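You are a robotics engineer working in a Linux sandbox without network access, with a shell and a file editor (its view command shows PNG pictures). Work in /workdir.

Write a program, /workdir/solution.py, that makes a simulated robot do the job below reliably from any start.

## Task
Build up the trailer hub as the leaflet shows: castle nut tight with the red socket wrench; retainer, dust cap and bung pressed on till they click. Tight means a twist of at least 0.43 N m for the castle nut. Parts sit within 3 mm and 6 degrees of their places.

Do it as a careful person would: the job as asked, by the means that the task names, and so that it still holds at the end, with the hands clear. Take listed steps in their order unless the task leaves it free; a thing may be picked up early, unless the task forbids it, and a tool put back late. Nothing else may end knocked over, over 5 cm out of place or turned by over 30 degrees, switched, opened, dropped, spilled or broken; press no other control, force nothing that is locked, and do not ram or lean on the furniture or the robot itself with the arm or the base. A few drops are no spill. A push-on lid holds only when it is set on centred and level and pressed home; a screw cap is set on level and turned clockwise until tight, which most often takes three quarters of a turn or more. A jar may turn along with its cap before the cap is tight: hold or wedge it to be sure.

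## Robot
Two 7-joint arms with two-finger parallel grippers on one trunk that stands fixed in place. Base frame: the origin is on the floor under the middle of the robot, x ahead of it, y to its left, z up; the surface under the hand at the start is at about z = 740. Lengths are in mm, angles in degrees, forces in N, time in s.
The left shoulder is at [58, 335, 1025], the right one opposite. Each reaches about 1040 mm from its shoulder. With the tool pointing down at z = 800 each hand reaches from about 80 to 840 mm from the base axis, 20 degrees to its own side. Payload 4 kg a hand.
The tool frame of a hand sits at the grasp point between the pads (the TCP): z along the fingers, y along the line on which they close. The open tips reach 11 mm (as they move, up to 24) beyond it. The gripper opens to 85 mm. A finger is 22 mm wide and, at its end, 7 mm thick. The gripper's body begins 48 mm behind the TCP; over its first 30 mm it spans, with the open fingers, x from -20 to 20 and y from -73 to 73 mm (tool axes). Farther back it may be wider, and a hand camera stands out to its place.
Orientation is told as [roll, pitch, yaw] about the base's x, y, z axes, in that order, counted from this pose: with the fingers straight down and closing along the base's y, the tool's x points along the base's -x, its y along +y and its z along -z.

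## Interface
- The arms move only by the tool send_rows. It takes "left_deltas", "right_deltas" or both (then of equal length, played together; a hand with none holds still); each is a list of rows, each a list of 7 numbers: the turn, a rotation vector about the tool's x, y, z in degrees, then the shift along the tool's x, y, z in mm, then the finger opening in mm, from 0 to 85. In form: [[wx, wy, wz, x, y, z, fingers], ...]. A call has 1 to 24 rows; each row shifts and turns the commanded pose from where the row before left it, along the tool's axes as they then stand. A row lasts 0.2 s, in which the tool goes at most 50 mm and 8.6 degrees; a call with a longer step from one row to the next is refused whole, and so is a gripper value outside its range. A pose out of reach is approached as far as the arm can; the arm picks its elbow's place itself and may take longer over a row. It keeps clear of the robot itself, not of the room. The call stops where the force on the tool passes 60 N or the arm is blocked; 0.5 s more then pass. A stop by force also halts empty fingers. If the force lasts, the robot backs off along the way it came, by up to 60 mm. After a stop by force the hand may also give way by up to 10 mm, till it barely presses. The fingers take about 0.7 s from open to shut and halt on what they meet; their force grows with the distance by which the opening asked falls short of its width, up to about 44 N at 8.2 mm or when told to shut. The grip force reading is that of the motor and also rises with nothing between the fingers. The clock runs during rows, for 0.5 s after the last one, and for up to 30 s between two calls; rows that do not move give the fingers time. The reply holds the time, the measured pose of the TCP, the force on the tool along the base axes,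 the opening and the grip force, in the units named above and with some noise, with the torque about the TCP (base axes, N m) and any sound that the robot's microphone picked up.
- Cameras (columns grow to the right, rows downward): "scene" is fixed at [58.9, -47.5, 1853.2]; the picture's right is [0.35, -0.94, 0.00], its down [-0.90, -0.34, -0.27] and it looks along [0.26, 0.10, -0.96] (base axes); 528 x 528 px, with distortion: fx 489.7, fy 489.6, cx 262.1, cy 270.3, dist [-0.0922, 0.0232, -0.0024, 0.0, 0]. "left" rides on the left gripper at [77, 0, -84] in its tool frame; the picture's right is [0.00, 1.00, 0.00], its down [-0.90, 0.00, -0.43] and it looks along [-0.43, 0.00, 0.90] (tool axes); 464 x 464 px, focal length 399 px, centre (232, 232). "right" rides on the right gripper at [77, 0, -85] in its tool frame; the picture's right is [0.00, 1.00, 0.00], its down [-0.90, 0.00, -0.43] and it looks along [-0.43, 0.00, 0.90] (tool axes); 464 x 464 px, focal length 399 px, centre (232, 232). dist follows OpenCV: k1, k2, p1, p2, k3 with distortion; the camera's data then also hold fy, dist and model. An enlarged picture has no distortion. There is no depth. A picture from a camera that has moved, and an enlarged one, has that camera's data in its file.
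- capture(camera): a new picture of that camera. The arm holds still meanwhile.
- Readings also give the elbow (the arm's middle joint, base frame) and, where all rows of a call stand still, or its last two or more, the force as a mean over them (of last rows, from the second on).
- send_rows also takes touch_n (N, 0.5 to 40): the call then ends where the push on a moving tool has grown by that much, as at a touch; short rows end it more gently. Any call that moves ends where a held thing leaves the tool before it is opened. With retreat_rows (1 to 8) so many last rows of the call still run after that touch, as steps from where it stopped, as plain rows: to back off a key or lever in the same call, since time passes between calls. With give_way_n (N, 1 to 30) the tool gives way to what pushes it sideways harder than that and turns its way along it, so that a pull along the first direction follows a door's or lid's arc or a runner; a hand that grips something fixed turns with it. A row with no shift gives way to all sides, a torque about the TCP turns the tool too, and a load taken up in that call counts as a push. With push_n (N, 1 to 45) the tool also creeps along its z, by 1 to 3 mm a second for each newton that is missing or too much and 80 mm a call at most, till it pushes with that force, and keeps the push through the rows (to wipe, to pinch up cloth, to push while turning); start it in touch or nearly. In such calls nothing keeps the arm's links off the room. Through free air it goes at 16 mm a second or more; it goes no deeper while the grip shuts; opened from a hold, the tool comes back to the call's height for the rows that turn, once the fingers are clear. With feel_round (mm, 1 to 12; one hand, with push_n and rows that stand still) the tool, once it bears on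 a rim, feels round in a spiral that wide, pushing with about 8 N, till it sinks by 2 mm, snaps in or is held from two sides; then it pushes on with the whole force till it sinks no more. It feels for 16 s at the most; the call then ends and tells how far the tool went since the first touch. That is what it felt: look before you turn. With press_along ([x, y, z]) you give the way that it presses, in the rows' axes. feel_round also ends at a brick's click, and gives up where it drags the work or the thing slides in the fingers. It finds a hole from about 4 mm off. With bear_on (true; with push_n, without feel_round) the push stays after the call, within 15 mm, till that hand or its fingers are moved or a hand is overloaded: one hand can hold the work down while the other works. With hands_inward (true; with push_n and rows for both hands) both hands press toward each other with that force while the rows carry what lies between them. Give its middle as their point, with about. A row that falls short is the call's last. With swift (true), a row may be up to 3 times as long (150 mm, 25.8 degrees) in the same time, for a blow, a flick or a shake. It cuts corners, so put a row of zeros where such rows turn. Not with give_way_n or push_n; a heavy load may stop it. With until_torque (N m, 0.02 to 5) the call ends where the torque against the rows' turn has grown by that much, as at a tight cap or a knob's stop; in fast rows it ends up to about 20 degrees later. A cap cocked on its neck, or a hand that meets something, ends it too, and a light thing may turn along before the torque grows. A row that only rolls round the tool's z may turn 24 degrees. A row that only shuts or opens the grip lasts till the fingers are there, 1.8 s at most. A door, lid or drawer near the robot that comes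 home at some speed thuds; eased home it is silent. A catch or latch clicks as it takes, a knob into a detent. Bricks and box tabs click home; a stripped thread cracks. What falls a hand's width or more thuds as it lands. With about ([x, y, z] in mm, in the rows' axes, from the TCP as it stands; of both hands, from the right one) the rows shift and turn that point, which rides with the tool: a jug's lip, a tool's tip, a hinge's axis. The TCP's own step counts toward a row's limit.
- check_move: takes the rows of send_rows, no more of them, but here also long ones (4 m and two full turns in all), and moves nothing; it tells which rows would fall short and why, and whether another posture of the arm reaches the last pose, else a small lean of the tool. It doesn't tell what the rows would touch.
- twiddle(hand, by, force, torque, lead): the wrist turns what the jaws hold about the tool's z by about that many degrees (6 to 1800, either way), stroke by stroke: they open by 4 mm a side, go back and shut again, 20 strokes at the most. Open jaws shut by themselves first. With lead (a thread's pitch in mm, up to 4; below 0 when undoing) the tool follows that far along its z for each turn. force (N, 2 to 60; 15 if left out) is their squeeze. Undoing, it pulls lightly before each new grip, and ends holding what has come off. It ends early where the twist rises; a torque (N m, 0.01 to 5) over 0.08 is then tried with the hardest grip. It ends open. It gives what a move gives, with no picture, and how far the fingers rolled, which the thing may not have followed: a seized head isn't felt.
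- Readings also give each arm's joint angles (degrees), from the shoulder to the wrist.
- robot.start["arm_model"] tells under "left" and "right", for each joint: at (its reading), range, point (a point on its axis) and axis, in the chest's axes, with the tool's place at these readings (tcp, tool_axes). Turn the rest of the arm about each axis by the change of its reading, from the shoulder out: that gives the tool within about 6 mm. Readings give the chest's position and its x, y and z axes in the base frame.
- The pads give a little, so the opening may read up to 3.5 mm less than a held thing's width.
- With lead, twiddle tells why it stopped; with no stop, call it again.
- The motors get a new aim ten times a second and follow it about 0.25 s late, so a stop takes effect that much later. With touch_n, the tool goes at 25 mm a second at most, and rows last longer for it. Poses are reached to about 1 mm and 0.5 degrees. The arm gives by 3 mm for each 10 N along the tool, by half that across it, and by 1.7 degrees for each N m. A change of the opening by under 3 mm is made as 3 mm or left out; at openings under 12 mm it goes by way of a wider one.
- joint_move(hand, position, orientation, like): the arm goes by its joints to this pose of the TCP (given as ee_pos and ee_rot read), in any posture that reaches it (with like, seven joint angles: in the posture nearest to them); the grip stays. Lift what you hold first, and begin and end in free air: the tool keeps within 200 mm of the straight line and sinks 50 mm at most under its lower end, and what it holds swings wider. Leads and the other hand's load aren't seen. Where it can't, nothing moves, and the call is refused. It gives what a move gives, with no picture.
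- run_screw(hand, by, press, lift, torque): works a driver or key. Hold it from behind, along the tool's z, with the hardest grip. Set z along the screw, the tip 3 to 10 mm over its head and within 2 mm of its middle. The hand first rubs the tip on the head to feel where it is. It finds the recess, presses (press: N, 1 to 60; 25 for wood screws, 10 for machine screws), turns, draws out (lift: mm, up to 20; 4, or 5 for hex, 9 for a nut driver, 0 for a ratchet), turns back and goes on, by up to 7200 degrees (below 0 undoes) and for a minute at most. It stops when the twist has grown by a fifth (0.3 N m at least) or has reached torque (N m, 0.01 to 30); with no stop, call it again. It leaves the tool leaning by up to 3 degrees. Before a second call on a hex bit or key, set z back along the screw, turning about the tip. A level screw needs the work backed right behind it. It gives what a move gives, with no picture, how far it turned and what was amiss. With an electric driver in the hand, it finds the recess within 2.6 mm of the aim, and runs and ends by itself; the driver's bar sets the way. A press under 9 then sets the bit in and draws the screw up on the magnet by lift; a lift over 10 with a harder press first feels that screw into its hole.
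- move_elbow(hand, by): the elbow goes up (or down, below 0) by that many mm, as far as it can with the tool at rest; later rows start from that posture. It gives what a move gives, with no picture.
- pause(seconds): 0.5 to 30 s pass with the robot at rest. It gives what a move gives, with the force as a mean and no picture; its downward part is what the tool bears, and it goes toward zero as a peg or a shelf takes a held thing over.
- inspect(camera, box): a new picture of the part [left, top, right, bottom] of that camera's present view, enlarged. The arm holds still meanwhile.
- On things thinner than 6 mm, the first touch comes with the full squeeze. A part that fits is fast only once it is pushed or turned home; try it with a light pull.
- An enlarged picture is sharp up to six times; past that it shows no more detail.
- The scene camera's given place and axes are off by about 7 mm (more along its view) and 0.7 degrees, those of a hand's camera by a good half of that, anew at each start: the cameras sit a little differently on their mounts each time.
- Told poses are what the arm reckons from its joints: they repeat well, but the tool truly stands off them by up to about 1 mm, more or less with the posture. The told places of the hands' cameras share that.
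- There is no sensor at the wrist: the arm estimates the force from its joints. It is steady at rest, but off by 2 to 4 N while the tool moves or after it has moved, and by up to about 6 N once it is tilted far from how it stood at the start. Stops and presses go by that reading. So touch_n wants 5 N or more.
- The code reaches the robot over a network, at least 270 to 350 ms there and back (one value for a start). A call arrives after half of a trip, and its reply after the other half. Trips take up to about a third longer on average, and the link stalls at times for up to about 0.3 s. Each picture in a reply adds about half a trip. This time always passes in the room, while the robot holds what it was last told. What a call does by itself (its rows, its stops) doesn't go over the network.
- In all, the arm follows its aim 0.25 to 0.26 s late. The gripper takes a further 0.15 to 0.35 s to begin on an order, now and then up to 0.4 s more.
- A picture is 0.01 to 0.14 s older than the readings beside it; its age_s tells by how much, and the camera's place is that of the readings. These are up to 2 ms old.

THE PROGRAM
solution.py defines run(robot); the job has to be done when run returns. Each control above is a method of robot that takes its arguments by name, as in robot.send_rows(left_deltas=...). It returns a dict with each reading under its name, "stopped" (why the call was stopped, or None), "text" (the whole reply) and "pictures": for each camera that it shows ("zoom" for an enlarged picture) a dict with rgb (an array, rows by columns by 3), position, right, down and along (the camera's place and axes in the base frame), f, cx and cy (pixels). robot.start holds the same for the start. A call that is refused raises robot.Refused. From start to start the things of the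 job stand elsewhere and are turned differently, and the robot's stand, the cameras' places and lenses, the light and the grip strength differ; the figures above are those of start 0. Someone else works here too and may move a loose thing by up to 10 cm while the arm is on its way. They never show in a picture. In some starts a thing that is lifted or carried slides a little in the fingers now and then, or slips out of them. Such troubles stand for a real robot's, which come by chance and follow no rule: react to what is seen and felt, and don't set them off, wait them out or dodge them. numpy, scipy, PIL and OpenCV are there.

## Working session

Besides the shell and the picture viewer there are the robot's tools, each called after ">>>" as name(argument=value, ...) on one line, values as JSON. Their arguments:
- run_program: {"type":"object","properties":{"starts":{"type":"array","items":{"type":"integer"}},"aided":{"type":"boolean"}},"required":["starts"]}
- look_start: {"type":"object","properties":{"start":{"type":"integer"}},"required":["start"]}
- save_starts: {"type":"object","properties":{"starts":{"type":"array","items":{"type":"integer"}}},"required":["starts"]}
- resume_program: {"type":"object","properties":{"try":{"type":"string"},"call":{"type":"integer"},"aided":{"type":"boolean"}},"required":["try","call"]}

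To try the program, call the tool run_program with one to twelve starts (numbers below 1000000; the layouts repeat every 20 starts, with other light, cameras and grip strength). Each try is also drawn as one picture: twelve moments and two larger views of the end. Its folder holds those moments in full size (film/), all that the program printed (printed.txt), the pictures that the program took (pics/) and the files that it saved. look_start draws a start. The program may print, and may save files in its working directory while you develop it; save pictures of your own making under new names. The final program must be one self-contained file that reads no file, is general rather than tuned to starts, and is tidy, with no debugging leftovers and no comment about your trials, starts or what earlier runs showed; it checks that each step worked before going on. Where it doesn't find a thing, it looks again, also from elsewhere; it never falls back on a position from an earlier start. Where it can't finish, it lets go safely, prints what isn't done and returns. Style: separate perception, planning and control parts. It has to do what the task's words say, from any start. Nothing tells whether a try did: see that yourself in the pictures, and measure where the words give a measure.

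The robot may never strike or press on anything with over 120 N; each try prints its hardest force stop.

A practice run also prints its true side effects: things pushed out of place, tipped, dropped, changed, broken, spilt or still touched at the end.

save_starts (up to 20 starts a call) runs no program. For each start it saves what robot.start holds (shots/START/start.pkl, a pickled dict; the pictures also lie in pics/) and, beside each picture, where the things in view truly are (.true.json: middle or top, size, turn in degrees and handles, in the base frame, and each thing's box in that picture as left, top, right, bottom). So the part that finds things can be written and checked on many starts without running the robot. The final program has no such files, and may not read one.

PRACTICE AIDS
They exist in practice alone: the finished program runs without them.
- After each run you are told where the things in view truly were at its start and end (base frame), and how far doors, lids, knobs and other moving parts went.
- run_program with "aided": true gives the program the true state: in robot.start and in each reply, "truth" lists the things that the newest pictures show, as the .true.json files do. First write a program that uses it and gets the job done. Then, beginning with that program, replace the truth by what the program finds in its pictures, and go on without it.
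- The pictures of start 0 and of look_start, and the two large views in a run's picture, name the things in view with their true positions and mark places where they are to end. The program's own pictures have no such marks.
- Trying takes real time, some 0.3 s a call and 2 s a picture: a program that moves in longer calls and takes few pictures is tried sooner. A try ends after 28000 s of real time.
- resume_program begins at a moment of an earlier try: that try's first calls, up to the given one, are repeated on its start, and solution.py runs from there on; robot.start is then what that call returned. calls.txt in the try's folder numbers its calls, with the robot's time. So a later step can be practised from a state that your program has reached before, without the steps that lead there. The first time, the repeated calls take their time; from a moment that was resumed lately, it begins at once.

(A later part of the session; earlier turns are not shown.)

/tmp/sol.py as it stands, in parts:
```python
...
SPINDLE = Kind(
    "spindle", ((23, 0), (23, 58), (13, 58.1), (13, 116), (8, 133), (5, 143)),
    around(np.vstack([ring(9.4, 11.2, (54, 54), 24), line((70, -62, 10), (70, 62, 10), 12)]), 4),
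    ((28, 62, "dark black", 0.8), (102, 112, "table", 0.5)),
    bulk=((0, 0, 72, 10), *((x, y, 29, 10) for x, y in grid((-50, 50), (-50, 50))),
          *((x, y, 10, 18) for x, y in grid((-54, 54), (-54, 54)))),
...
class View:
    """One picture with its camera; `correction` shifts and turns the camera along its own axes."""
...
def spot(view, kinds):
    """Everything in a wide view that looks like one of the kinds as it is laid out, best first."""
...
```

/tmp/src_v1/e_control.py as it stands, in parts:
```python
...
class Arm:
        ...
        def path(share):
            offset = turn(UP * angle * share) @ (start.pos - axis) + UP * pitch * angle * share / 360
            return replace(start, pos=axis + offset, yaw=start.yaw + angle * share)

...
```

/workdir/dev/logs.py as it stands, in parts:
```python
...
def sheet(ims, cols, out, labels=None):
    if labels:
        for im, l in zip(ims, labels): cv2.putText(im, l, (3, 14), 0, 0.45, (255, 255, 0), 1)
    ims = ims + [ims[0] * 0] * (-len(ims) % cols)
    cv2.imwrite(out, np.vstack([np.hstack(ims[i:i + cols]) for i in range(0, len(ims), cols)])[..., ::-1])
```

```bash
cd /workdir; grep -h -E "survey" runs/041_*/dbg.txt | cut -c1-200; grep -E "stop|missed|not there|posture|felt|fell short" runs/041_*/dbg.txt | cut -c6-200
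```

```text
  36 survey [('spindl', 0.99), ('hub ca', 0.96), ('castle', 0.95), ('dust c', 0.94), ('rubber', 0.93), ('red so', 0.93), ('small ', 0.93), ('grease', 0.91), ('large ', 0.75), ('nut re', 0.74)]
  36 survey [('castle', 1.0), ('spindl', 1.0), ('nut re', 0.99), ('small ', 0.98), ('red so', 0.97), ('rubber', 0.97), ('hub ca', 0.97), ('grease', 0.95), ('dust c', 0.81), ('large ', 0.74)]
  45 survey [('castle', 1.0), ('spindl', 0.99), ('red so', 0.98), ('rubber', 0.95), ('hub ca', 0.93), ('nut re', 0.92), ('dust c', 0.89), ('grease', 0.88), ('small ', 0.78), ('large ', 0.69)]
  39 survey [('spindl', 1.0), ('hub ca', 0.99), ('castle', 0.98), ('red so', 0.98), ('nut re', 0.97), ('dust c', 0.92), ('grease', 0.9), ('rubber', 0.9), ('small ', 0.89), ('large ', 0.7)]
 476 survey [('castle', 0.99), ('red so', 0.99), ('nut re', 0.99), ('dust c', 0.87), ('rubber', 0.95), ('spindl', 0.89)]
 508 survey [('castle', 0.99), ('red so', 0.99), ('nut re', 0.98), ('dust c', 0.9), ('rubber', 0.96), ('spindl', 1.0)]
  39 survey [('spindl', 1.0), ('red so', 1.0), ('nut re', 0.98), ('rubber', 0.96), ('hub ca', 0.95), ('dust c', 0.92), ('grease', 0.91), ('castle', 0.76), ('small ', 0.61), ('large ', 0.6)]
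  36 survey [('spindl', 0.97), ('red so', 0.96), ('castle', 0.96), ('small ', 0.95), ('nut re', 0.95), ('hub ca', 0.95), ('rubber', 0.95), ('dust c', 0.94), ('grease', 0.91), ('large ', 0.72)]
  40 survey [('red so', 0.99), ('spindl', 0.99), ('nut re', 0.98), ('hub ca', 0.98), ('rubber', 0.94), ('castle', 0.93), ('dust c', 0.91), ('grease', 0.91), ('small ', 0.68), ('large ', 0.66)]
  36 survey [('spindl', 1.0), ('nut re', 0.99), ('red so', 0.99), ('hub ca', 0.96), ('dust c', 0.95), ('rubber', 0.94), ('castle', 0.93), ('grease', 0.91), ('small ', 0.79), ('large ', 0.73)]
  45 survey [('hub ca', 1.0), ('red so', 1.0), ('spindl', 0.99), ('castle', 0.99), ('dust c', 0.97), ('rubber', 0.95), ('grease', 0.92), ('nut re', 0.92), ('small ', 0.78), ('large ', 0.7)]
  37 survey [('hub ca', 0.99), ('spindl', 0.99), ('red so', 0.98), ('dust c', 0.96), ('small ', 0.95), ('castle', 0.94), ('rubber', 0.94), ('grease', 0.88), ('large ', 0.79), ('nut re', 0.78)]
  36 survey [('spindl', 1.0), ('dust c', 0.97), ('castle', 0.96), ('red so', 0.94), ('grease', 0.92), ('rubber', 0.89), ('hub ca', 0.88), ('nut re', 0.86), ('small ', 0.71), ('large ', 0.65)]
  70 survey [('spindl', 0.99), ('dust c', 0.96), ('castle', 0.64), ('red so', 0.96), ('grease', 0.91), ('rubber', 0.95), ('hub ca', 0.86), ('nut re', 0.85), ('small ', 0.69), ('large ', 0.61)]
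  37 survey [('hub ca', 0.99), ('red so', 0.96), ('spindl', 0.96), ('rubber', 0.92), ('dust c', 0.92), ('grease', 0.91), ('nut re', 0.86), ('castle', 0.86), ('small ', 0.72), ('large ', 0.66)]
041_start10/dbg.txt: 246    stop [428.8  99.5 845.8] [ 0.6 -0.6 -1.2] stopped in row 5 (right hand): the held thing left the tool; the commanded pose is now the
041_start10/dbg.txt: 482   felt 131.4 [ -1.1  -0.5 -17.6] [2.  0.4 0.1]
041_start10/dbg.txt: 584    twiddle [429.8 100.1 894.4] [-0.7 -0.1  0. ] -172.4 {'stopped': None, 'time': 584.0, 'fingers rolled': 940.0, 'strokes': 6}
041_start10/dbg.txt: 650    twiddle [429.8 100.2 891. ] [ 0.1 -0.6  0. ] -50.9 {'stopped': None, 'time': 650.1, 'fingers rolled': 582.0, 'strokes': 5}
041_start10/dbg.txt: 697    stop [428.  100.2 900.5] [ 2.5  0.1 -1.1] stopped in row 4 (right hand): it sank and bears again, or is held from two sides; the com
041_start10/dbg.txt: 698   felt 119.6 [ -2.3  -1.6 -29.4] [ 1.6 -1.   3.3]
041_start10/dbg.txt: 835    stop [428.1  99.6 899. ] [ 1.7 -0.2 -2.7] stopped in row 4 (right hand): it sank and bears again, or is held from two sides; the com
041_start10/dbg.txt: 836   felt 118.1 [ -2.2  -1.8 -30.9] [ 1.1 -0.4  0.9]
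041_start10/dbg.txt: 891    stop [429.7  99.9 898.2] [ 0.8  0.4 -2.3] stopped in row 7 (right hand): the torque grew by the amount asked; the commanded pose is 
041_start10/dbg.txt: 905    stop [429.8  99.9 898.3] [ 0.6 -0.7 -3.5] stopped in row 3 (right hand): the torque grew by the amount asked; the commanded pose is 
041_start10/dbg.txt: 918    stop [429.7 100.  898.5] [ 0.3  0.  -2.2] stopped in row 3 (right hand): the torque grew by the amount asked; the commanded pose is 
041_start10/dbg.txt: 931    stop [430. 100. 899.] [ 1.  -0.7 -2.6] stopped in row 3 (right hand): the torque grew by the amount asked; the commanded pose is 
041_start10/dbg.txt: 945    stop [430.  100.  899.2] [ 0.1 -0.8 -2.9] stopped in row 2 (right hand): the torque grew by the amount asked; the commanded pose is 
041_start10/dbg.txt: 958    stop [430.  100.  899.2] [ 0.3 -0.9 -2.8] stopped in row 3 (right hand): the torque grew by the amount asked; the commanded pose is 
041_start10/dbg.txt: 971    stop [430.  100.  899.2] [ 0.5 -0.9 -2.8] stopped in row 3 (right hand): the torque grew by the amount asked; the commanded pose is 
041_start10/dbg.txt: 984    stop [430.  100.  899.3] [ 0.3 -0.7 -2.9] stopped in row 3 (right hand): the torque grew by the amount asked; the commanded pose is 
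041_start10/dbg.txt:1002   carry fell short [ 654.6 -139.1  799.9] [ 11.2  57.2 -14.6  62.   13.7  62.6  58.7]
041_start11/dbg.txt: 163    stop [576.2   2.7 830.8] [0.1 2.2 0. ] stopped in row 5 (left hand): the held thing left the tool; the commanded pose is now the 
041_start11/dbg.txt: 232    stop [579.1   0.5 851.5] [-0.5  0.8 -0.2] stopped in row 6 (left hand): the held thing left the tool; the commanded pose is now the 
041_start11/dbg.txt: 371    stop [578.    1.5 879.5] [-0.9 -0.9 -0.3] stopped in row 4 (left hand): the held thing left the tool; the commanded pose is now the 
041_start11/dbg.txt: 566    twiddle [581.   -0.9 893.6] [ 0.1 -0.8  0. ] -166.0 {'stopped': None, 'time': 565.8, 'fingers rolled': 930.0, 'strokes': 6}
041_start11/dbg.txt: 631    twiddle [580.7  -1.  890.8] [ 0.5 -0.7  0. ] -42.5 {'stopped': None, 'time': 630.9, 'fingers rolled': 583.0, 'strokes': 5}
041_start11/dbg.txt: 672    stop [579.8  -0.1 901. ] [ 0.2 -1.6 -1.1] stopped in row 4 (right hand): it sank and bears again, or is held from two sides; the com
041_start11/dbg.txt: 674   felt 120.3 [ -2.6   0.3 -28.7] [-0.4 -1.7 -0.4]
041_start11/dbg.txt: 815    stop [579.6  -0.9 899.8] [ 1.2 -0.8 -1.4] stopped in row 4 (right hand): it sank and bears again, or is held from two sides; the com
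041_start11/dbg.txt: 816   felt 119.1 [ -2.6  -0.5 -29.9] [ 0.1 -1.6  3.2]
041_start11/dbg.txt: 850    stop [580.7  -0.2 899.2] [0.9 1.9 0.1] stopped in row 17 (right hand): the torque grew by the amount asked; the commanded pose is
041_start11/dbg.txt: 864    stop [580.8  -0.2 899.3] [ 0.2 -0.7 -3.2] stopped in row 3 (right hand): the torque grew by the amount asked; the commanded pose is 
041_start11/dbg.txt: 878    stop [580.9  -0.2 899.4] [ 0.1 -0.5 -2.5] stopped in row 3 (right hand): the torque grew by the amount asked; the commanded pose is 
041_start11/dbg.txt: 891    stop [580.9  -0.2 899.6] [ 0.3 -0.1 -3. ] stopped in row 3 (right hand): the torque grew by the amount asked; the commanded pose is 
041_start12/dbg.txt:   7    posture [ 430.   560.6 1048.4] [ 430.  560. 1050.] [116.4 -21.1 138.4  85.7  14.3  78.6 -10.3]
041_start12/dbg.txt: 118   missed
041_start12/dbg.txt: 188    stop [475.2 151.1 830.9] [ 0.8 -2.7  0. ] stopped in row 4 (left hand): the held thing left the tool; the commanded pose is now the 
041_start12/dbg.txt: 268    stop [477.1 150.9 844.8] [ 0.7 -1.4 -0.4] stopped in row 4 (left hand): the held thing left the tool; the commanded pose is now the 
041_start12/dbg.txt: 602    twiddle [479.6 148.9 895.9] [ 0.7  0.3 -0. ] -167.8 {'stopped': None, 'time': 601.5, 'fingers rolled': 930.0, 'strokes': 6}
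041_start12/dbg.txt: 680    twiddle [479.5 148.5 891.7] [0.6 0.5 0. ] -15.6 {'stopped': 'the twist at the wrist rose to the torque asked for', 'time': 679.7, 'fingers rolled': 540.0, 'strokes': 6
041_start12/dbg.txt: 730    stop [478.8 149.4 899.4] [-1.3 -1.  -1.5] stopped in row 4 (right hand): it sank and bears again, or is held from two sides; the com
041_start12/dbg.txt: 731   felt 118.3 [ -1.7   0.5 -30.7] [-2.3 -2.1  2.3]
041_start12/dbg.txt: 862    stop [479.  148.9 896.6] [-0.3 -1.8 -0.1] stopped in row 4 (right hand): it sank and bears again, or is held from two sides; the com
041_start12/dbg.txt: 863   felt 115.5 [ -1.4   0.1 -33.5] [-0.4 -1.8 -1.5]
041_start12/dbg.txt: 914    stop [479.3 149.1 897.3] [ 0.6 -0.7 -3.1] stopped in row 5 (right hand): the torque grew by the amount asked; the commanded pose is 
041_start12/dbg.txt: 928    stop [479.3 149.1 897.5] [-0.5  0.5 -3.6] stopped in row 4 (right hand): the torque grew by the amount asked; the commanded pose is 
041_start12/dbg.txt: 942    stop [479.2 149.6 897.8] [-1.   0.  -2.3] stopped in row 3 (right hand): the torque grew by the amount asked; the commanded pose is 
041_start12/dbg.txt: 955    stop [479.4 149.5 898. ] [ 0.3 -2.  -3. ] stopped in row 3 (right hand): the torque grew by the amount asked; the commanded pose is 
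041_start12/dbg.txt: 969    stop [479.5 149.5 898.1] [ 0.7 -2.  -2.9] stopped in row 3 (right hand): the torque grew by the amount asked; the commanded pose is 
041_start12/dbg.txt: 982    stop [479.6 149.5 898.1] [ 0.7 -1.9 -2.9] stopped in row 3 (right hand): the torque grew by the amount asked; the commanded pose is 
041_start12/dbg.txt: 996    stop [479.7 149.4 898.1] [-0.8 -2.1 -3.1] stopped in row 2 (right hand): the torque grew by the amount asked; the commanded pose is 
041_start13/dbg.txt: 185   missed
041_start13/dbg.txt: 420   missed
041_start13/dbg.txt: 444   missed
041_start13/dbg.txt: 449   not there spindle washer
041_start13/dbg.txt: 481   not there spindle washer
041_start13/dbg.txt: 514   not there spindle washer
041_start13/dbg.txt: 540    stop [ 418.5 -141.   784.2] [ 1.3 -2.   0.7] stopped in row 1 (left hand): the held thing left the tool; the commanded pose is now the 
041_start13/dbg.txt: 542   missed
041_start13/dbg.txt: 571   missed
041_start13/dbg.txt: 646   missed
041_start13/dbg.txt: 859    twiddle [530.3  -0.8 893.7] [-0.4 -0.9  0. ] -171.4 {'stopped': None, 'time': 859.1, 'fingers rolled': 880.0, 'strokes': 6}
041_start13/dbg.txt: 925    twiddle [530.3  -0.9 889.7] [-0.1 -0.9  0. ] -71.1 {'stopped': None, 'time': 924.9, 'fingers rolled': 609.0, 'strokes': 5}
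041_start13/dbg.txt:1100    stop [531.7  -1.1 900.6] [1.3 2.8 0.1] stopped in row 4 (right hand): it sank and bears again, or is held from two sides; the com
041_start13/dbg.txt:1101   felt 119.7 [  1.9   0.7 -29.3] [-0.7  0.9  6.8]
041_start13/dbg.txt:1154    stop [530.7  -0.5 899.7] [ 0.6  1.2 -1.4] stopped in row 9 (right hand): the torque grew by the amount asked; the commanded pose is 
041_start13/dbg.txt:1168    stop [530.7  -0.5 899.7] [ 1.2  1.8 -3.1] stopped in row 4 (right hand): the torque grew by the amount asked; the commanded pose is 
041_start13/dbg.txt:1182    stop [530.7  -0.6 899.9] [ 0.2  1.9 -2.6] stopped in row 3 (right hand): the torque grew by the amount asked; the commanded pose is 
041_start13/dbg.txt:1195    stop [530.8  -0.6 900.1] [ 0.6  2.2 -2.2] stopped in row 4 (right hand): the torque grew by the amount asked; the commanded pose is 
041_start14/dbg.txt: 164    stop [477.2 101.9 836.3] [ 3.2 -1.8 -1.2] stopped in row 4 (left hand): the held thing left the tool; the commanded pose is now the 
041_start14/dbg.txt: 188    stop [476.5 100.8 831. ] [ 3.  -1.1 -1.2] stopped in row 4 (left hand): the held thing left the tool; the commanded pose is now the 
041_start14/dbg.txt: 259    stop [479.8 100.2 850.5] [ 1.5  0.5 -2.4] stopped in row 5 (left hand): the held thing left the tool; the commanded pose is now the 
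041_start14/dbg.txt: 582    twiddle [479.9  99.7 895.2] [-0.3 -1.  -0. ] 166.5 {'stopped': None, 'time': 582.0, 'fingers rolled': 940.0, 'strokes': 6}
041_start14/dbg.txt: 665    twiddle [479.9  99.4 890.8] [-0.4  0.5  0. ] 54.0 {'stopped': 'the twist at the wrist rose to the torque asked for', 'time': 665.0, 'fingers rolled': 605.0, 'strokes':
041_start14/dbg.txt: 718    stop [478.1 100.2 901.2] [ 1.1 -0.3 -0.6] stopped in row 4 (right hand): it sank and bears again, or is held from two sides; the com
041_start14/dbg.txt: 719   felt 119.9 [ -0.9  -1.1 -29.1] [-0.1 -2.   4.5]
041_start14/dbg.txt: 838    stop [479.4 100.7 899.8] [ 2.  -0.6 -1.2] stopped in row 8 (right hand): the torque grew by the amount asked; the commanded pose is 
041_start14/dbg.txt: 852    stop [479.5 100.7 900. ] [ 0.2 -1.3 -2.9] stopped in row 4 (right hand): the torque grew by the amount asked; the commanded pose is 
041_start14/dbg.txt: 866    stop [479.5 100.7 900.3] [-0.5 -1.4 -3.4] stopped in row 3 (right hand): the torque grew by the amount asked; the commanded pose is 
041_start14/dbg.txt: 880    stop [479.5 100.7 900.3] [-0.1 -1.5 -3.6] stopped in row 3 (right hand): the torque grew by the amount asked; the commanded pose is 
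041_start15/dbg.txt: 170    stop [476.2  52.1 825.1] [-0.5 -2.3  2.8] stopped in row 4 (left hand): the held thing left the tool; the commanded pose is now the 
041_start15/dbg.txt: 191   missed
041_start15/dbg.txt: 258    stop [478.3  50.6 848.8] [-1.6 -1.  -0.5] stopped in row 5 (left hand): the held thing left the tool; the commanded pose is now the 
041_start15/dbg.txt: 490    stop [ 406.6 -204.2  790.5] [-0.8 -0.1  1.8] stopped in row 4 (left hand): the held thing left the tool; the commanded pose is now the 
041_start15/dbg.txt: 630    twiddle [480.   49.3 894.8] [-0.6 -0.8  0. ] 168.7 {'stopped': None, 'time': 630.5, 'fingers rolled': 940.0, 'strokes': 6}
041_start15/dbg.txt: 705    twiddle [480.1  49.9 892.1] [-1.   0.1  0. ] 20.5 {'stopped': 'the twist at the wrist rose to the torque asked for', 'time': 704.9, 'fingers rolled': 586.0, 'strokes':
041_start15/dbg.txt: 740    stop [ 631.8 -146.   805.6] [-0.3 -1.3  1. ] stopped in row 4 (right hand): the held thing left the tool; the commanded pose is now the
041_start15/dbg.txt: 788    stop [480.   49.3 900.9] [ 0.7 -0.7 -1.1] stopped in row 4 (right hand): it sank and bears again, or is held from two sides; the com
041_start15/dbg.txt: 790   felt 121.1 [ -1.6  -0.3 -27.9] [ 0.8 -1.5 -1. ]
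041_start15/dbg.txt: 929    stop [479.2  49.8 899.2] [ 0.9 -1.1 -0.8] stopped in row 4 (right hand): it sank and bears again, or is held from two sides; the com
041_start15/dbg.txt: 930   felt 119.6 [ -1.4  -0.2 -29.4] [-0.4 -2.1  4.7]
041_start15/dbg.txt: 949    stop [480.4  49.5 898.4] [ 1.3 -0.6  0.1] stopped in row 22 (right hand): the torque grew by the amount asked; the commanded pose is
041_start15/dbg.txt: 963    stop [480.4  49.3 898.5] [ 0.2 -0.8 -1.6] stopped in row 3 (right hand): the torque grew by the amount asked; the commanded pose is 
041_start15/dbg.txt: 977    stop [480.4  49.3 898.6] [ 0.1 -1.1 -1.6] stopped in row 3 (right hand): the torque grew by the amount asked; the commanded pose is 
041_start15/dbg.txt:1093    stop [ 472.  -141.2  802.7] [-0.7  1.2  4.9] stopped in row 20 (right hand): the held thing left the tool; the commanded pose is now th
041_start16/dbg.txt: 169    stop [427.1   2.  831. ] [ 1.8 -2.1 -1.9] stopped in row 4 (left hand): the held thing left the tool; the commanded pose is now the 
041_start16/dbg.txt: 248    stop [427.8  -0.3 846.3] [ 0.  -2.1 -2.6] stopped in row 5 (right hand): the held thing left the tool; the commanded pose is now the
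041_start16/dbg.txt: 290    stop [438.4 108.9 938.2] [ 0.7 -1.5 -3.1] stopped in row 18 (left hand): the held thing left the tool; the commanded pose is now the
041_start16/dbg.txt: 647    twiddle [430.   -0.9 895. ] [-0.4  0.1 -0. ] 168.4 {'stopped': None, 'time': 646.6, 'fingers rolled': 940.0, 'strokes': 6}
041_start16/dbg.txt: 712    twiddle [429.6  -0.2 890.8] [ 0.5 -0.6  0. ] 81.4 {'stopped': None, 'time': 711.6, 'fingers rolled': 620.0, 'strokes': 5}
041_start16/dbg.txt: 766    stop [426.9   1.4 900.3] [-0.2 -1.8 -2.6] stopped in row 4 (right hand): it sank and bears again, or is held from two sides; the com
041_start16/dbg.txt: 768   felt 119.8 [ -2.5   0.  -29.2] [-0.3 -1.5 -2.8]
041_start16/dbg.txt: 910    stop [426.9  -0.6 899.1] [ 0.8 -0.1 -2.1] stopped in row 4 (right hand): it sank and bears again, or is held from two sides; the com
041_start16/dbg.txt: 911   felt 118.6 [ -2.7  -1.8 -30.4] [-0.6 -1.4  3.2]
041_start16/dbg.txt: 931    stop [427.4   0.7 898.5] [ 0.   0.3 -2. ] stopped in row 17 (right hand): the torque grew by the amount asked; the commanded pose is
041_start16/dbg.txt: 947    stop [427.5   1.  898.7] [ 0.4 -3.  -3.9] stopped in row 5 (right hand): the torque grew by the amount asked; the commanded pose is 
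041_start16/dbg.txt: 961    stop [427.6   1.1 898.9] [ 0.  -2.6 -4.4] stopped in row 3 (right hand): the torque grew by the amount asked; the commanded pose is 
041_start16/dbg.txt: 975    stop [427.8   1.  899. ] [ 0.1 -1.7 -5.1] stopped in row 3 (right hand): the torque grew by the amount asked; the commanded pose is 
041_start16/dbg.txt: 988    stop [427.8   1.1 899.1] [-0.1 -2.2 -4.5] stopped in row 1 (right hand): the torque grew by the amount asked; the commanded pose is 
041_start17/dbg.txt: 166    stop [477.4   2.9 831.9] [-0.3 -1.4 -1.4] stopped in row 5 (left hand): the held thing left the tool; the commanded pose is now the 
041_start17/dbg.txt: 248    stop [478.6   1.6 846.5] [-0.8 -0.4 -1.7] stopped in row 5 (left hand): the held thing left the tool; the commanded pose is now the 
041_start17/dbg.txt: 384    stop [479.4  -0.3 893.7] [-0.6 -0.2 -2.3] stopped in row 5 (left hand): the held thing left the tool; the commanded pose is now the 
041_start17/dbg.txt: 585    twiddle [479.7   0.5 894.8] [ 0.4 -0.5  0. ] 162.3 {'stopped': None, 'time': 584.7, 'fingers rolled': 930.0, 'strokes': 6}
041_start17/dbg.txt: 659    twiddle [480.   -0.3 890.5] [-0.1 -0.1  0. ] 6.1 {'stopped': 'the twist at the wrist rose to the torque asked for', 'time': 658.9, 'fingers rolled': 572.0, 'strokes': 
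041_start17/dbg.txt: 715    stop [481.   -0.6 901. ] [ 0.4  0.  -1.4] stopped in row 4 (right hand): it sank and bears again, or is held from two sides; the com
041_start17/dbg.txt: 717   felt 120.7 [ -1.2  -0.6 -28.3] [ 0.3  0.  -2. ]
041_start17/dbg.txt: 870    stop [481.9  -0.8 900. ] [ 0.7  1.1 -0.9] stopped in row 4 (right hand): it sank and bears again, or is held from two sides; the com
041_start17/dbg.txt: 871   felt 120.1 [ -0.8  -0.5 -28.8] [-0.8 -0.6  5.2]
041_start17/dbg.txt: 889    stop [481.2  -1.2 899.3] [ 0.1  2.1 -2.3] stopped in row 12 (right hand): the torque grew by the amount asked; the commanded pose is
041_start17/dbg.txt: 903    stop [480.8  -1.4 899.3] [ 0.1  1.6 -2.4] stopped in row 4 (right hand): the torque grew by the amount asked; the commanded pose is 
041_start17/dbg.txt: 917    stop [480.6  -1.3 899.4] [ 1.1  1.1 -3.2] stopped in row 3 (right hand): the torque grew by the amount asked; the commanded pose is 
041_start17/dbg.txt: 931    stop [480.6  -1.3 899.4] [ 2.   1.2 -2.9] stopped in row 2 (right hand): the torque grew by the amount asked; the commanded pose is 
041_start17/dbg.txt: 945    stop [480.6  -1.3 899.5] [ 1.   1.8 -2.8] stopped in row 2 (right hand): the torque grew by the amount asked; the commanded pose is 
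041_start18/dbg.txt:   7    posture [ 430.3  559.8 1050.7] [ 430.  560. 1050.] [117.9 -20.7 141.   85.1  12.7  79.   -8.8]
041_start18/dbg.txt: 173    stop [425.4 102.9 833. ] [ 2.1 -1.1 -2.5] stopped in row 4 (left hand): the held thing left the tool; the commanded pose is now the 
041_start18/dbg.txt: 249    stop [430.4 100.1 837.1] [ 1.6 -0.3  1.2] stopped in row 1 (left hand): the held thing left the tool; the commanded pose is now the 
041_start18/dbg.txt: 502   felt 131.2 [ -1.   -0.5 -17.7] [-0.3  0.2  2.5]
041_start18/dbg.txt: 597    twiddle [430.  100.2 894.2] [ 0.5 -0.2  0. ] -172.4 {'stopped': None, 'time': 597.0, 'fingers rolled': 940.0, 'strokes': 6}
041_start18/dbg.txt: 659    twiddle [430.  100.8 890.7] [ 0.2  0.7 -0. ] -85.9 {'stopped': None, 'time': 658.7, 'fingers rolled': 619.0, 'strokes': 5}
041_start18/dbg.txt: 704    stop [430.4  99.9 900.6] [0.5 0.8 1.2] stopped in row 4 (right hand): it sank and bears again, or is held from two sides; the com
041_start18/dbg.txt: 705   felt 119.5 [  0.6   1.1 -29.5] [-0.5 -0.7  6.9]
041_start18/dbg.txt: 852    stop [430.1  99.9 908.5] [-0.6  2.  -0.5] stopped in row 16 (right hand): the torque grew by the amount asked; the commanded pose is
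041_start18/dbg.txt: 866    stop [430.  100.  908.9] [-0.8  0.  -1.3] stopped in row 3 (right hand): the torque grew by the amount asked; the commanded pose is 
041_start18/dbg.txt: 879    stop [429.9 100.1 909.1] [ 0.8 -0.6 -1.2] stopped in row 4 (right hand): the torque grew by the amount asked; the commanded pose is 
041_start18/dbg.txt: 892    stop [429.7 100.2 909. ] [ 0.9  0.6 -1.9] stopped in row 3 (right hand): the torque grew by the amount asked; the commanded pose is 
041_start2/dbg.txt: 112   missed
041_start2/dbg.txt: 190    stop [427.1  52.2 831.8] [ 2.1 -0.6 -0.5] stopped in row 4 (left hand): the held thing left the tool; the commanded pose is now the 
041_start2/dbg.txt: 250    stop [429.4  48.9 852.4] [ 1.1 -1.8 -1. ] stopped in row 5 (left hand): the held thing left the tool; the commanded pose is now the 
041_start2/dbg.txt: 357    stop [451.5 269.7 794.3] [ 0.8 -0.6 -1.5] stopped in row 19 (left hand): the held thing left the tool; the commanded pose is now the
041_start2/dbg.txt: 420    stop [428.1  51.  884.6] [ 0.4 -2.9 -1.7] stopped in row 4 (left hand): the held thing left the tool; the commanded pose is now the 
041_start2/dbg.txt: 614    twiddle [430.1  50.1 894.3] [ 0.5 -0.8  0. ] 174.8 {'stopped': None, 'time': 614.3, 'fingers rolled': 950.0, 'strokes': 6}
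041_start2/dbg.txt: 680    twiddle [430.1  49.9 890.7] [ 0.4 -0.5  0. ] 71.6 {'stopped': 'the twist at the wrist rose to the torque asked for', 'time': 680.3, 'fingers rolled': 526.0, 'strokes': 
041_start2/dbg.txt: 754   felt 118.3 [ -1.1  -0.8 -30.7] [-2.5 -1.6  8.5]
041_start2/dbg.txt: 890    stop [431.   50.1 897.9] [ 1.5  0.2 -4.7] stopped in row 4 (right hand): it sank and bears again, or is held from two sides; the com
041_start2/dbg.txt: 891   felt 119.4 [ -1.9  -1.  -29.6] [ 0.3 -1.2  0.7]
041_start2/dbg.txt: 937    stop [430.1  50.  897.4] [ 0.8 -0.3 -3.1] stopped in row 3 (right hand): the torque grew by the amount asked; the commanded pose is 
041_start2/dbg.txt: 951    stop [430.1  50.  897.5] [ 0.8 -0.7 -5. ] stopped in row 3 (right hand): the torque grew by the amount asked; the commanded pose is 
041_start2/dbg.txt: 964    stop [430.1  50.  897.7] [ 0.3  0.  -5.3] stopped in row 2 (right hand): the torque grew by the amount asked; the commanded pose is 
041_start2/dbg.txt: 979    stop [ 392.9 -161.7  810.4] [ 0.9 -1.2 -1. ] stopped in row 12 (right hand): the held thing left the tool; the commanded pose is now th
041_start2/dbg.txt:1120    stop [ 424.7 -141.6  801.7] [ 0.6 -1.9  1.8] stopped in row 15 (left hand): the held thing left the tool; the commanded pose is now the
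041_start5/dbg.txt: 186    stop [426.2   4.3 823.4] [ 1.7  0.5 -0.4] stopped in row 1 (left hand): the force on the tool passed its limit at 72 N (the readings
041_start5/dbg.txt: 209    posture [292.2 352.4 958.9] [272.2 343.5 960. ] [ 75.5  59.6  -1.3  26.4  12.   86.2 -54.4]
041_start5/dbg.txt: 214    posture [267.5 321.3 971.7] [272.2 343.5 960. ] [ 77.1  54.    1.9  35.4   8.2  85.6 -63. ]
041_start5/dbg.txt: 219    posture [264.7 318.4 973.6] [272.2 343.5 960. ] [ 77.1  53.4   1.2  36.1   8.9  85.6 -64.4]
041_start6/dbg.txt: 162    stop [526.6  53.5 822.7] [1.1 0.6 1.5] stopped in row 1 (left hand): the force on the tool passed its limit at 60 N (the readings
041_start6/dbg.txt: 244    stop [529.8  49.7 849.9] [ 2.4 -1.6 -2.5] stopped in row 6 (left hand): the held thing left the tool; the commanded pose is now the 
041_start6/dbg.txt: 569    twiddle [529.8  49.6 892.7] [ 0.4 -0.3 -0. ] 163.1 {'stopped': None, 'time': 568.6, 'stops so far': '1, the hardest at 60 N', 'fingers rolled': 930.0, 'strokes': 6}
041_start6/dbg.txt: 627    twiddle [530.1  50.1 890.3] [ 0.4 -0.2  0. ] 153.5 {'stopped': None, 'time': 626.9, 'stops so far': '1, the hardest at 60 N', 'fingers rolled': 531.0, 'strokes': 4}
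041_start6/dbg.txt: 693    stop [528.4  50.7 900.4] [ 0.8 -0.7 -0.6] stopped in row 4 (right hand): it sank and bears again, or is held from two sides; the com
041_start6/dbg.txt: 694   felt 120.0 [ -2.6   1.9 -29. ] [-0.2 -1.7  5. ]
041_start6/dbg.txt: 885    stop [529.8  49.5 897.5] [0.3 2.8 1.4] stopped in row 14 (right hand): the torque grew by the amount asked; the commanded pose is
041_start6/dbg.txt: 899    stop [529.8  49.5 897.6] [ 1.   0.5 -1.5] stopped in row 4 (right hand): the torque grew by the amount asked; the commanded pose is 
041_start6/dbg.txt: 913    stop [529.8  49.5 897.7] [ 1.3 -0.4 -1.6] stopped in row 3 (right hand): the torque grew by the amount asked; the commanded pose is 
041_start6/dbg.txt: 927    stop [529.8  49.3 897.9] [ 0.7 -0.8 -1.8] stopped in row 2 (right hand): the torque grew by the amount asked; the commanded pose is 
```

```bash
cd /workdir; awk '$1>=395 && $1<=720' runs/041_start13/dbg.txt | cut -c1-170; for p in "12 100 135" "13 165 200" "15 175 210" "2 95 130"; do set -- $p; echo "--- $1"; awk -v a=$2 -v b=$3 '$1>=a && $1<=b' runs/041_start$1/dbg.txt | cut -c1-170; done
```

```text
 397   grasp left [ 418.9 -139.5  758. ] roll 180 lean 0.0 aside 0 gap 46
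 407   close 1.0 e(-0.8 -0.0 0.0 t0) moved [ 0.3 -0.5  0. ]
 417   gripped [ 1.1 -0.6  6.3] 0.0 [ 1.9 -1.7  7.6]
 420   missed
 423   grasp left [ 418.9 -139.5  758. ] roll 180 lean 0.0 aside 0 gap 46
 424   grasp left [ 418.7 -139.8  758. ] roll 180 lean 0.0 aside 0 gap 46
 434   close 1.0 e(-1.0 -0.1 0.0 t0) moved [ 0.3 -0.3  0. ]
 442   gripped [-0.1 -1.4  3.1] 0.0 [-0.1 -3.4  3.9]
 444   missed
 447   grasp left [ 418.7 -139.8  758. ] roll 180 lean 0.0 aside 0 gap 46
 449   not there spindle washer
 476 survey [('castle', 0.99), ('red so', 0.99), ('nut re', 0.99), ('dust c', 0.87), ('rubber', 0.95), ('spindl', 0.89)]
 476   grasp right [ 417.1 -154.2  758. ] roll 180 lean 0.0 aside 0 gap 38
 481   not there spindle washer
 508 survey [('castle', 0.99), ('red so', 0.99), ('nut re', 0.98), ('dust c', 0.9), ('rubber', 0.96), ('spindl', 1.0)]
 508   grasp left [ 419.9 -154.3  758. ] roll 180 lean 0.0 aside 0 gap 57
 514   not there spindle washer
 517     fits [(0.69, 0.99, 0, 758), (0.55, 0.99, 0, 758), (0.54, 0.98, 0, 758), (0.49, 0.91, 4, 749), (0.45, 0.86, 35, 748)]
 517   fallen? [ 415.8 -137.5  750. ] 0.99 0 758 e(-1.1 0.8 0.0 t0)
 517   grasp left [ 417.9 -140.2  758. ] roll 180 lean 0.0 aside 0 gap 47
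 530   close 1.0 e(-0.4 0.4 0.0 t0) moved [ 0.7 -0.4  0. ]
 540    stop [ 418.5 -141.   784.2] [ 1.3 -2.   0.7] stopped in row 1 (left hand): the held thing left the tool; the commanded pose is now the 
 540   gripped [-0.1 -0.4  2.3] 0.0 [ 1.3 -2.   0.7]
 542   missed
 548     fits [(0.7, 1.0, 0, 748), (0.56, 1.0, 1, 748), (0.56, 1.0, 1, 748), (0.43, 0.84, 4, 739), (0.43, 0.83, 4, 739)]
 548   fallen? [ 437.5 -118.   750. ] 1.0 0 748 e(-1.0 0.4 0.0 t0)
 548   grasp left [ 438.  -118.6  748. ] roll 120 lean 0.0 aside 0 gap 16
 561   close 0.76 e(-0.9 -0.1 0.0 t0) moved [ 0.1 -0.5  0. ]
 569   gripped [ 0.4 -0.8  3.2] 0.0 [ 2.1 -0.7  4.8]
 571   missed
 578     fits [(0.53, 0.96, 17, 740), (0.52, 0.95, 17, 739), (0.5, 0.93, 17, 738), (0.39, 0.78, 24, 740), (0.34, 0.64, 0, 740)]
 578   fallen? [ 459.2 -126.4  750. ] 0.96 17 740 e(-2.0 0.5 -0.3 t18)
 578   grasp left [ 458.4 -126.5  744.8] roll 232 lean 0.0 aside 6 gap -7
 590   close 0.95 e(-1.3 0.1 -0.3 t18) moved [ 0.7 -0.4  0. ]
 600   gripped [-0.4 -0.2 -0.1] 32.9 [ 1.  -2.3  1.7]
 602   carry [805, 805, 795, 785, 785, 785, 785, 785, 785, 785, 785, 785, 785, 785]
 612   set down -0.1 [-0.3 -3.2  0.1]
 623     fits [(0.65, 0.95, 0, 740), (0.53, 0.97, 0, 740), (0.53, 0.96, 0, 740), (0.53, 0.96, 0, 740), (-0.04, 0.26, 90, 740)]
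 623   fallen? [439.2 168.  750. ] 0.95 0 740 e(-1.3 0.5 0.0 t0)
 623   grasp left [436.7 168.5 740. ] roll 180 lean 0.0 aside 0 gap 42
 635   close 1.0 e(-1.0 0.3 0.0 t0) moved [ 0.3 -0.2  0. ]
 644   gripped [ 0.8 -1.2  3.7] 0.0 [ 0.9 -3.   7.9]
 646   missed
 652     fits [(0.66, 0.96, 0, 740), (0.51, 0.94, 0, 740), (0.49, 0.92, 0, 740), (0.03, 0.34, 14, 742), (0.0, 0.3, 90, 740)]
 652   fallen? [436.3 160.3 750. ] 0.96 0 740 e(-1.5 0.0 0.0 t0)
 652   grasp left [433.5 162.  740. ] roll 180 lean 0.0 aside 0 gap 35
 664   close 1.0 e(-1.0 0.1 0.0 t0) moved [0.5 0.1 0. ]
 671   gripped [ 0.1 -0.4 -0.7] 31.9 [-0.4 -1.  -0.4]
 672   carry [785, 785, 785, 785, 785, 804, 822, 870, 870, 895, 905, 930, 930, 930]
 676    held [ 0.4  0.7 -0.4] 0.93 swung [0.1 0.7 0.1] 0.94 ang 0.6
 676   hold 0.93 [ 0.4  0.7 -0.4] e(0.0 -0.5 0.9 t0)
 685   lowered 120.2 [  0.2  -0.2 -28.8] [ 1.7 -1.2  1.1]
 690   seen 0.78 over seat 1.2 tilt 0 e(-0.8 0.1 0.2 t0)
 703    pressed [529.4  -0.7 884.3] [-2.4  2.1 18.6] 19.2 False
 706   left 0.2
 708   seen 0.8 over seat 1.0 tilt 0 e(-0.8 -0.0 0.0 t0)
 708 == fit the castle nut
 708   grasp right [ 671.  -177.5  740. ] roll 320 lean 0.0 aside 0 gap 22
 718   grasp right [ 674.9 -173.   740. ] roll 141 lean 0.0 aside 0 gap 15
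--- 12
 104    calib [ 0.9  0.2 -2.8 -0.1 -0.1 -0.2 -0.9  1.  -1.7] [0.93, 0.98, 0.9, 0.83, 0.88, 1.0] [array([ 0.4, -0.2]), array([ 0.2, -0.3]), array([ 0.3, -0.3])]
 104 axis left [479.6 149.8 740. ] 0.04
 104 == fit the grease seal
 104   grasp left [514.9 314.1 740. ] roll 180 lean 0.0 aside 0 gap 30
 108   grasp left [515.4 312.4 740. ] roll 180 lean 0.0 aside 0 gap 30
 118   close 0.0 e(22.4 -42.6 0.0 t0) moved [-6.  5.  0.]
 118   missed
 122   grasp left [515.4 312.4 740. ] roll 180 lean 0.0 aside 0 gap 30
 124   grasp left [486.1 359.8 740. ] roll 200 lean 0.0 aside 0 gap 33
 127   grasp left [486.3 360.  740. ] roll 200 lean 0.0 aside 0 gap 31
--- 13
 167   left -1.8
 170   seen 0.78 over seat -1.1 tilt 0 e(-1.1 0.7 -0.6 t0)
 170 == fit the large bearing
 170   grasp left [435.  409.4 740. ] roll 180 lean 0.0 aside 0 gap 61
 175   grasp left [436.4 410.6 740. ] roll 180 lean 0.0 aside 0 gap 61
 185   close 0.0 e(-98.6 -7.4 0.5 t0) moved [ 1. -5.  0.]
 185   missed
 189   grasp left [436.4 410.6 740. ] roll 180 lean 0.0 aside 0 gap 61
 191   grasp left [534.3 412.2 740. ] roll 140 lean 0.0 aside 0 gap 30
 194   grasp left [534.4 413.  740. ] roll 140 lean 0.0 aside 0 gap 31
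--- 15
 175   seen 0.77 over seat -1.7 tilt 0 e(-0.1 0.2 -1.2 t0)
 175 == fit the large bearing
 175   grasp left [390.4 280.8 740. ] roll 180 lean 0.0 aside 0 gap 57
 180   grasp left [384.8 281.9 740. ] roll 180 lean 0.0 aside 0 gap 63
 191   close 0.0 e(70.8 21.9 0.5 t0) moved [-5.  8.  0.]
 191   missed
 195   grasp left [384.8 281.9 740. ] roll 180 lean 0.0 aside 0 gap 63
 196   grasp left [308.4 269.1 740. ] roll 180 lean -1.0 aside 0 gap 94
 199   grasp left [308.7 269.2 740. ] roll 180 lean -1.0 aside 0 gap 94
 209   close 0.99 e(-0.1 0.6 0.5 t0) moved [ 0.1 -0.6  0. ]
--- 2
  99   grasp left [419.7 235.9 740. ] roll 90 lean 0.0 aside 0 gap 25
 112   close 0.0 e(-54.3 -62.1 0.0 t0) moved [-8.  4.  0.]
 112   missed
 116   grasp left [419.7 235.9 740. ] roll 90 lean 0.0 aside 0 gap 25
 118   grasp left [465.2 302.2 740. ] roll 131 lean 0.0 aside 6 gap -2
 121   grasp left [464.6 301.7 740. ] roll 120 lean 0.0 aside 0 gap 9
```

```bash
cd /workdir; awk '$1>=680' runs/041_start10/dbg.txt | grep -v "stop" | cut -c1-150 | head -90;  for s in 11 12 13 14 15 16 17 18 2 6; do echo -n "$s: "; grep turned runs/041_start$s/dbg.txt | tail -22 | awk '{printf "%s ", $4}'; echo; done
```

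```text
 682    held [-1.5  1.5 -2.3] 0.0 swung [-9.9 -1.3 17.4] 0.27 ang 20.7
 682   hold 0.27 [-9.9 -1.3 17.4] e(-4.9 1.3 -20.9 y-17 t0)
 691   lowered 135.1 [  0.3   0.4 -13.9] [ 2.   0.2 -1.9]
 698   felt 119.6 [ -2.3  -1.6 -29.4] [ 1.6 -1.   3.3]
 708   turned -17.8 -0.03 0
 715   turned -36.9 -0.05 0
 722   turned -55.7 -0.08 0
 729   turned -74.9 -0.11 0
 736   turned -93.7 -0.13 0
 743   turned -112.7 -0.18 0
 751   turned -131.8 -0.12 0
 758   turned -150.7 -0.02 0
 765   turned -169.9 -0.09 0
 772   turned -188.7 -0.07 0
 779   turned -207.7 -0.12 0
 787   turned -226.5 -0.03 0
 794   turned -245.6 -0.07 0
 801   turned -264.6 -0.13 0
 808   turned -282.0 -0.06 0
 809   eased -280.6 -0.07 [ 3.3 -1.   2.4]
 811    held [-3. -0. -3.] 0.0 swung [ 1.9  0.3 12.3] 0.24 ang 14.7
 811   hold 0.24 [ 1.9  0.3 12.3] e(-4.1 -12.6 -14.8 y-3 t2)
 811   carry [945, 945, 945, 945, 945, 945, 945, 945, 945, 945, 945, 945, 945, 945]
 821    held [-3.   1.5 -0.8] 0.0 swung [-7.1 -0.3 10.9] 0.18 ang 25.1
 821   hold 0.18 [-7.1 -0.3 10.9] e(-10.8 -2.9 -16.3 y3 t2)
 830   lowered 131.4 [  0.   -0.3 -17.6] [ 1.3 -1.  -2.5]
 836   felt 118.1 [ -2.2  -1.8 -30.9] [ 1.1 -0.4  0.9]
 846   turned -1.3 0.23 0
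 853   turned -20.4 0.14 0
 860   turned -39.3 0.26 0
 868   turned -57.8 0.3 0
 878   turned -76.7 0.32 0
 888   turned -95.5 0.46 0
 893   turned -99.2 0.02 4
 896   turned -100.1 0.5 3
 898   turned -101.5 0.59 2
 901   turned -102.4 0.54 1
 903   turned -103.4 0.64 0
 906   turned -103.9 0.03 4
 909   turned -104.4 0.27 3
 911   turned -106.1 0.58 2
 914   turned -106.9 0.52 1
 917   turned -107.9 0.61 0
 920   turned -108.2 0.03 4
 922   turned -109.0 0.54 3
 925   turned -110.6 0.61 2
 927   turned -111.4 0.57 1
 930   turned -112.3 0.67 0
 933   turned -112.5 0.04 4
 936   turned -113.4 0.55 3
 938   turned -115.1 0.6 2
 941   turned -115.5 0.54 1
 944   turned -116.8 0.84 0
 946   turned -117.4 0.33 4
 949   turned -118.0 0.71 3
 951   turned -119.4 0.8 2
 954   turned -120.2 0.66 1
 957   turned -121.3 0.77 0
 959   turned -121.8 0.31 4
 962   turned -122.5 0.69 3
 965   turned -123.7 0.83 2
 967   turned -124.7 0.75 1
 970   turned -125.7 0.73 0
 973   turned -126.3 0.32 4
 975   turned -126.8 0.76 3
 978   turned -128.2 0.83 2
 980   turned -129.2 0.77 1
 983   turned -130.2 0.82 0
 986   turned -130.8 0.32 4
 989   turned -131.4 0.77 3
 991   turned -132.8 0.89 2
 994   turned -133.5 0.75 1
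 996   turned -134.6 0.89 0
 996 Traceback (most recent call last):
  File "solution.py", line 1976, in run
    steps[0][1]()
    ~~~~~~~~~~~^^
  File "solution.py", line 2046, in g
    return f(job, *a, **k)
  File "solution.py", line 1936, in tighten_nut
    self.work_wrench()
    ~~~~~~~~~~~~~~~~^^
  File "solution.py", line 1919, in work_wrench
    self.nut_is_tight = self.pull_wrench()
                        ~~~~~~~~~~~~~~~~^^
  File "solution.py", line 2046, in g
    return f(job, *a, **k)
  File "solution.py", line 1902, in pull_wrench
    elif arm.turn_about(socket, -min(arm.clockwise_room(), 19), turn_step=0.8,
         ~~~~~~~~~~~~~~^^^^^^^^^^^^^^^^^^^^^^^^^^^^^^^^^^^^^^^^^^^^^^^^^^^^^^^
11: 0.22 -0.06 0.2 0.33 -0.08 0.45 0.5 0.51 0.43 -0.12 0.62 0.41 0.43 0.72 -0.07 0.61 0.87 0.73 0.81 0.26 0.68 0.95 
12: 0.13 0.49 0.55 0.53 0.02 0.46 0.64 0.58 0.64 0.24 0.55 0.65 0.66 0.69 0.41 0.59 0.84 0.86 0.78 0.24 0.77 1.06 
13: 0.1 0.14 0.35 0.26 0.08 0.62 0.61 0.53 0.61 -0.06 0.22 0.56 0.49 0.52 -0.15 0.33 0.66 0.47 0.54 -0.07 -0.1 0.94 
14: 0.09 0.16 0.3 0.0 0.18 0.62 0.46 0.45 -0.05 -0.1 0.8 0.4 0.48 -0.05 0.67 0.78 0.75 0.69 0.25 0.67 0.83 0.9 
15: -0.2 -0.05 -0.02 -0.05 -0.06 0.08 -0.11 0.09 0.27 -0.04 0.18 0.52 0.49 0.65 -0.03 0.5 0.7 0.63 0.67 0.05 0.66 0.9 
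16: 0.37 0.48 0.34 0.61 0.63 0.7 0.61 -0.08 0.49 0.74 0.72 0.69 0.36 0.74 0.77 0.78 0.88 0.4 0.81 0.59 0.73 0.99 
17: 0.35 0.34 0.16 0.49 0.63 0.71 0.7 0.11 0.6 0.73 0.68 0.71 0.42 0.65 0.79 0.8 0.79 0.64 0.72 0.84 0.87 0.91 
18: 0.04 0.06 0.17 0.31 -0.31 0.48 0.6 0.57 0.48 -0.27 0.0 0.59 0.49 0.23 -0.28 -0.21 0.78 0.75 0.59 -0.22 0.59 0.94 
2: 0.09 0.03 0.11 0.08 0.03 0.09 0.17 0.2 0.43 -0.06 0.59 0.51 0.55 0.53 0.03 0.65 0.85 0.69 0.88 0.38 0.81 0.9 
6: -0.04 -0.13 0.18 0.28 0.1 0.51 0.24 0.4 0.47 0.0 0.53 0.75 0.6 0.69 0.05 0.55 0.6 0.68 0.86 0.38 0.81 1.02 
```

```bash
cd /workdir; for s in 2 6 10 11 12 13 14 15 16 17 18; do echo -n "$s: "; awk '/tighten the/,/fit the nut ret/' runs/041_start$s/dbg.txt | grep -E " hold |lowered|felt" | awk '{printf "%s:%s ", $2,$3}'; echo; done; grep -h " hold " runs/041_*/dbg.txt | awk '{print $3}' | sort -n | head -40 | tr '\n' ' '; ls runs/041_start5/pics | head -40
```

```text
2: hold:0.94 lowered:132.7 felt:118.3 hold:0.93 hold:0.91 lowered:133.1 felt:119.4 hold:0.84 hold:0.92 
6: hold:0.9 lowered:135.3 felt:120.0 hold:0.91 hold:0.89 lowered:120.0 hold:0.81 hold:0.8 
10: hold:0.27 lowered:135.1 felt:119.6 hold:0.24 hold:0.18 lowered:131.4 felt:118.1 hold:0.28 
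11: hold:0.23 lowered:134.9 felt:120.3 hold:0.0 hold:0.18 lowered:133.2 felt:119.1 hold:0.2 hold:0.27 
12: hold:0.22 lowered:134.5 felt:118.3 hold:0.26 hold:0.32 lowered:129.4 felt:115.5 hold:0.33 hold:0.33 
13: hold:0.32 lowered:121.1 hold:0.31 hold:0.3 lowered:133.8 felt:119.7 hold:0.22 hold:0.24 
14: hold:0.22 lowered:134.1 felt:119.9 hold:0.27 hold:0.27 
15: hold:0.93 lowered:135.1 felt:121.1 hold:0.93 hold:0.92 lowered:133.4 felt:119.6 hold:0.88 hold:0.92 
16: hold:0.24 lowered:134.4 felt:119.8 hold:0.27 hold:0.24 lowered:132.5 felt:118.6 hold:0.23 hold:0.25 
17: hold:0.92 lowered:135.0 felt:120.7 hold:0.92 hold:0.93 lowered:132.4 felt:120.1 hold:0.84 hold:0.75 
18: hold:0.26 lowered:134.7 felt:119.5 hold:0.0 hold:0.16 lowered:127.7 hold:0.2 hold:0.24 
0.0 0.0 0.16 0.18 0.18 0.2 0.2 0.22 0.22 0.22 0.23 0.23 0.24 0.24 0.24 0.24 0.24 0.25 0.26 0.26 0.27 0.27 0.27 0.27 0.27 0.28 0.3 0.31 0.32 0.32 0.33 0.33 0.66 0.68 0.68 0.72 0.72 0.73 0.75 0.76 000_left.json
000_left.png
000_right.json
000_right.png
000_scene.json
000_scene.png
008_left.json
008_left.png
011_left.json
011_left.png
013_left.json
013_left.png
016_left.json
016_left.png
020_right.json
020_right.png
022_right.json
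022_right.png
024_right.json
024_right.png
027_right.json
027_right.png
030_right.json
030_right.png
032_right.json
032_right.png
034_right.json
034_right.png
037_right.json
037_right.png
041_left.json
041_left.png
043_left.json
043_left.png
046_left.json
046_left.png
048_left.json
048_left.png
054_right.json
054_right.png
```

```bash
cd /workdir; cat > dev/pics.py <<'EOF'
from logs import *
import json
def load(path):
    j=json.load(open(path[:-4]+'.json')); j['rgb']=cv2.imread(path)[...,::-1].copy(); return View(j)
EOF
cat > /tmp/t5.py <<'EOF'
import sys; sys.path.insert(0,'/workdir/dev')
from pics import *
for run in sorted(glob.glob('/workdir/runs/041_*')):
    fs=[f for f in sorted(glob.glob(run+'/pics/*.png')) if '000_' not in f][:8]
    out=[]
    for f in fs:
        v=load(f); out.append([round(float(t.match),2) for t in spot(v,[SPINDLE])])
    print(run[-8:],out)
fs=[f for f in sorted(glob.glob('/workdir/runs/041_start5/pics/*.png')) if '000_' not in f][:8]
sheet([cv2.resize(load(f).rgb,(330,330)) for f in fs],4,'/tmp/h.png')
EOF
OMP_NUM_THREADS=1 python3 /tmp/t5.py
```

```text
_start10 [[0.0, 0.0, 0.0], [0.12, 0.0], [0.89, 0.18], [0.96, 0.0, 0.0], [0.0, 0.0, 0.0], [0.0, 0.0, 0.0], [0.25], [0.0, 0.0, 0.0]]
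_start11 [[0.0], [0.0, 0.0], [0.86, 0.0], [0.23], [0.0], [0.0], [0.87, 0.1], [0.22]]
_start12 [[0.0], [0.0, 0.0], [0.96, 0.0, 0.0], [0.95, 0.0], [0.0], [], [0.38], [0.0, 0.0, 0.0]]
_start13 [[0.09], [0.0], [0.78], [0.67, 0.0], [0.0], [0.14], [0.69], [0.67, 0.14]]
_start14 [[0.13], [0.0, 0.0], [0.86, 0.16], [0.92, 0.0], [0.0], [0.0, 0.0], [0.41], [0.0]]
_start15 [[0.0], [], [0.96, 0.0], [1.0, 0.0], [0.0], [0.0, 0.0], [0.58], [0.64, 0.0]]
_start16 [[0.43, 0.0, 0.0], [], [0.67], [0.0, 0.0, 0.0], [0.35, 0.0, 0.0], [], [0.6], [0.0, 0.0, 0.0]]
_start17 [[0.0], [0.0, 0.0], [0.7], [0.87, 0.0], [0.13], [0.0, 0.0], [0.75], [0.89, 0.0]]
_start18 [[0.38, 0.0, 0.0], [], [0.82], [0.0, 0.0, 0.0], [0.41, 0.0, 0.0], [0.0, 0.0, 0.0], [0.0], [0.0, 0.0, 0.0]]
1_start2 [[0.46, 0.0, 0.0], [], [0.85, 0.11], [0.0, 0.0, 0.0], [0.42, 0.0, 0.0], [0.0], [0.66], [0.0, 0.0, 0.0]]
1_start5 [[0.46, 0.0, 0.0], [0.13, 0.0], [0.5], [0.0, 0.0, 0.0], [0.0, 0.0, 0.0], [0.0], [0.51], [0.4, 0.0, 0.0]]
1_start6 [[0.0], [0.0, 0.0], [0.95, 0.14, 0.0], [0.71, 0.15], [0.0], [0.0, 0.0, 0.0], [0.69, 0.0], [0.22, 0.0]]
```

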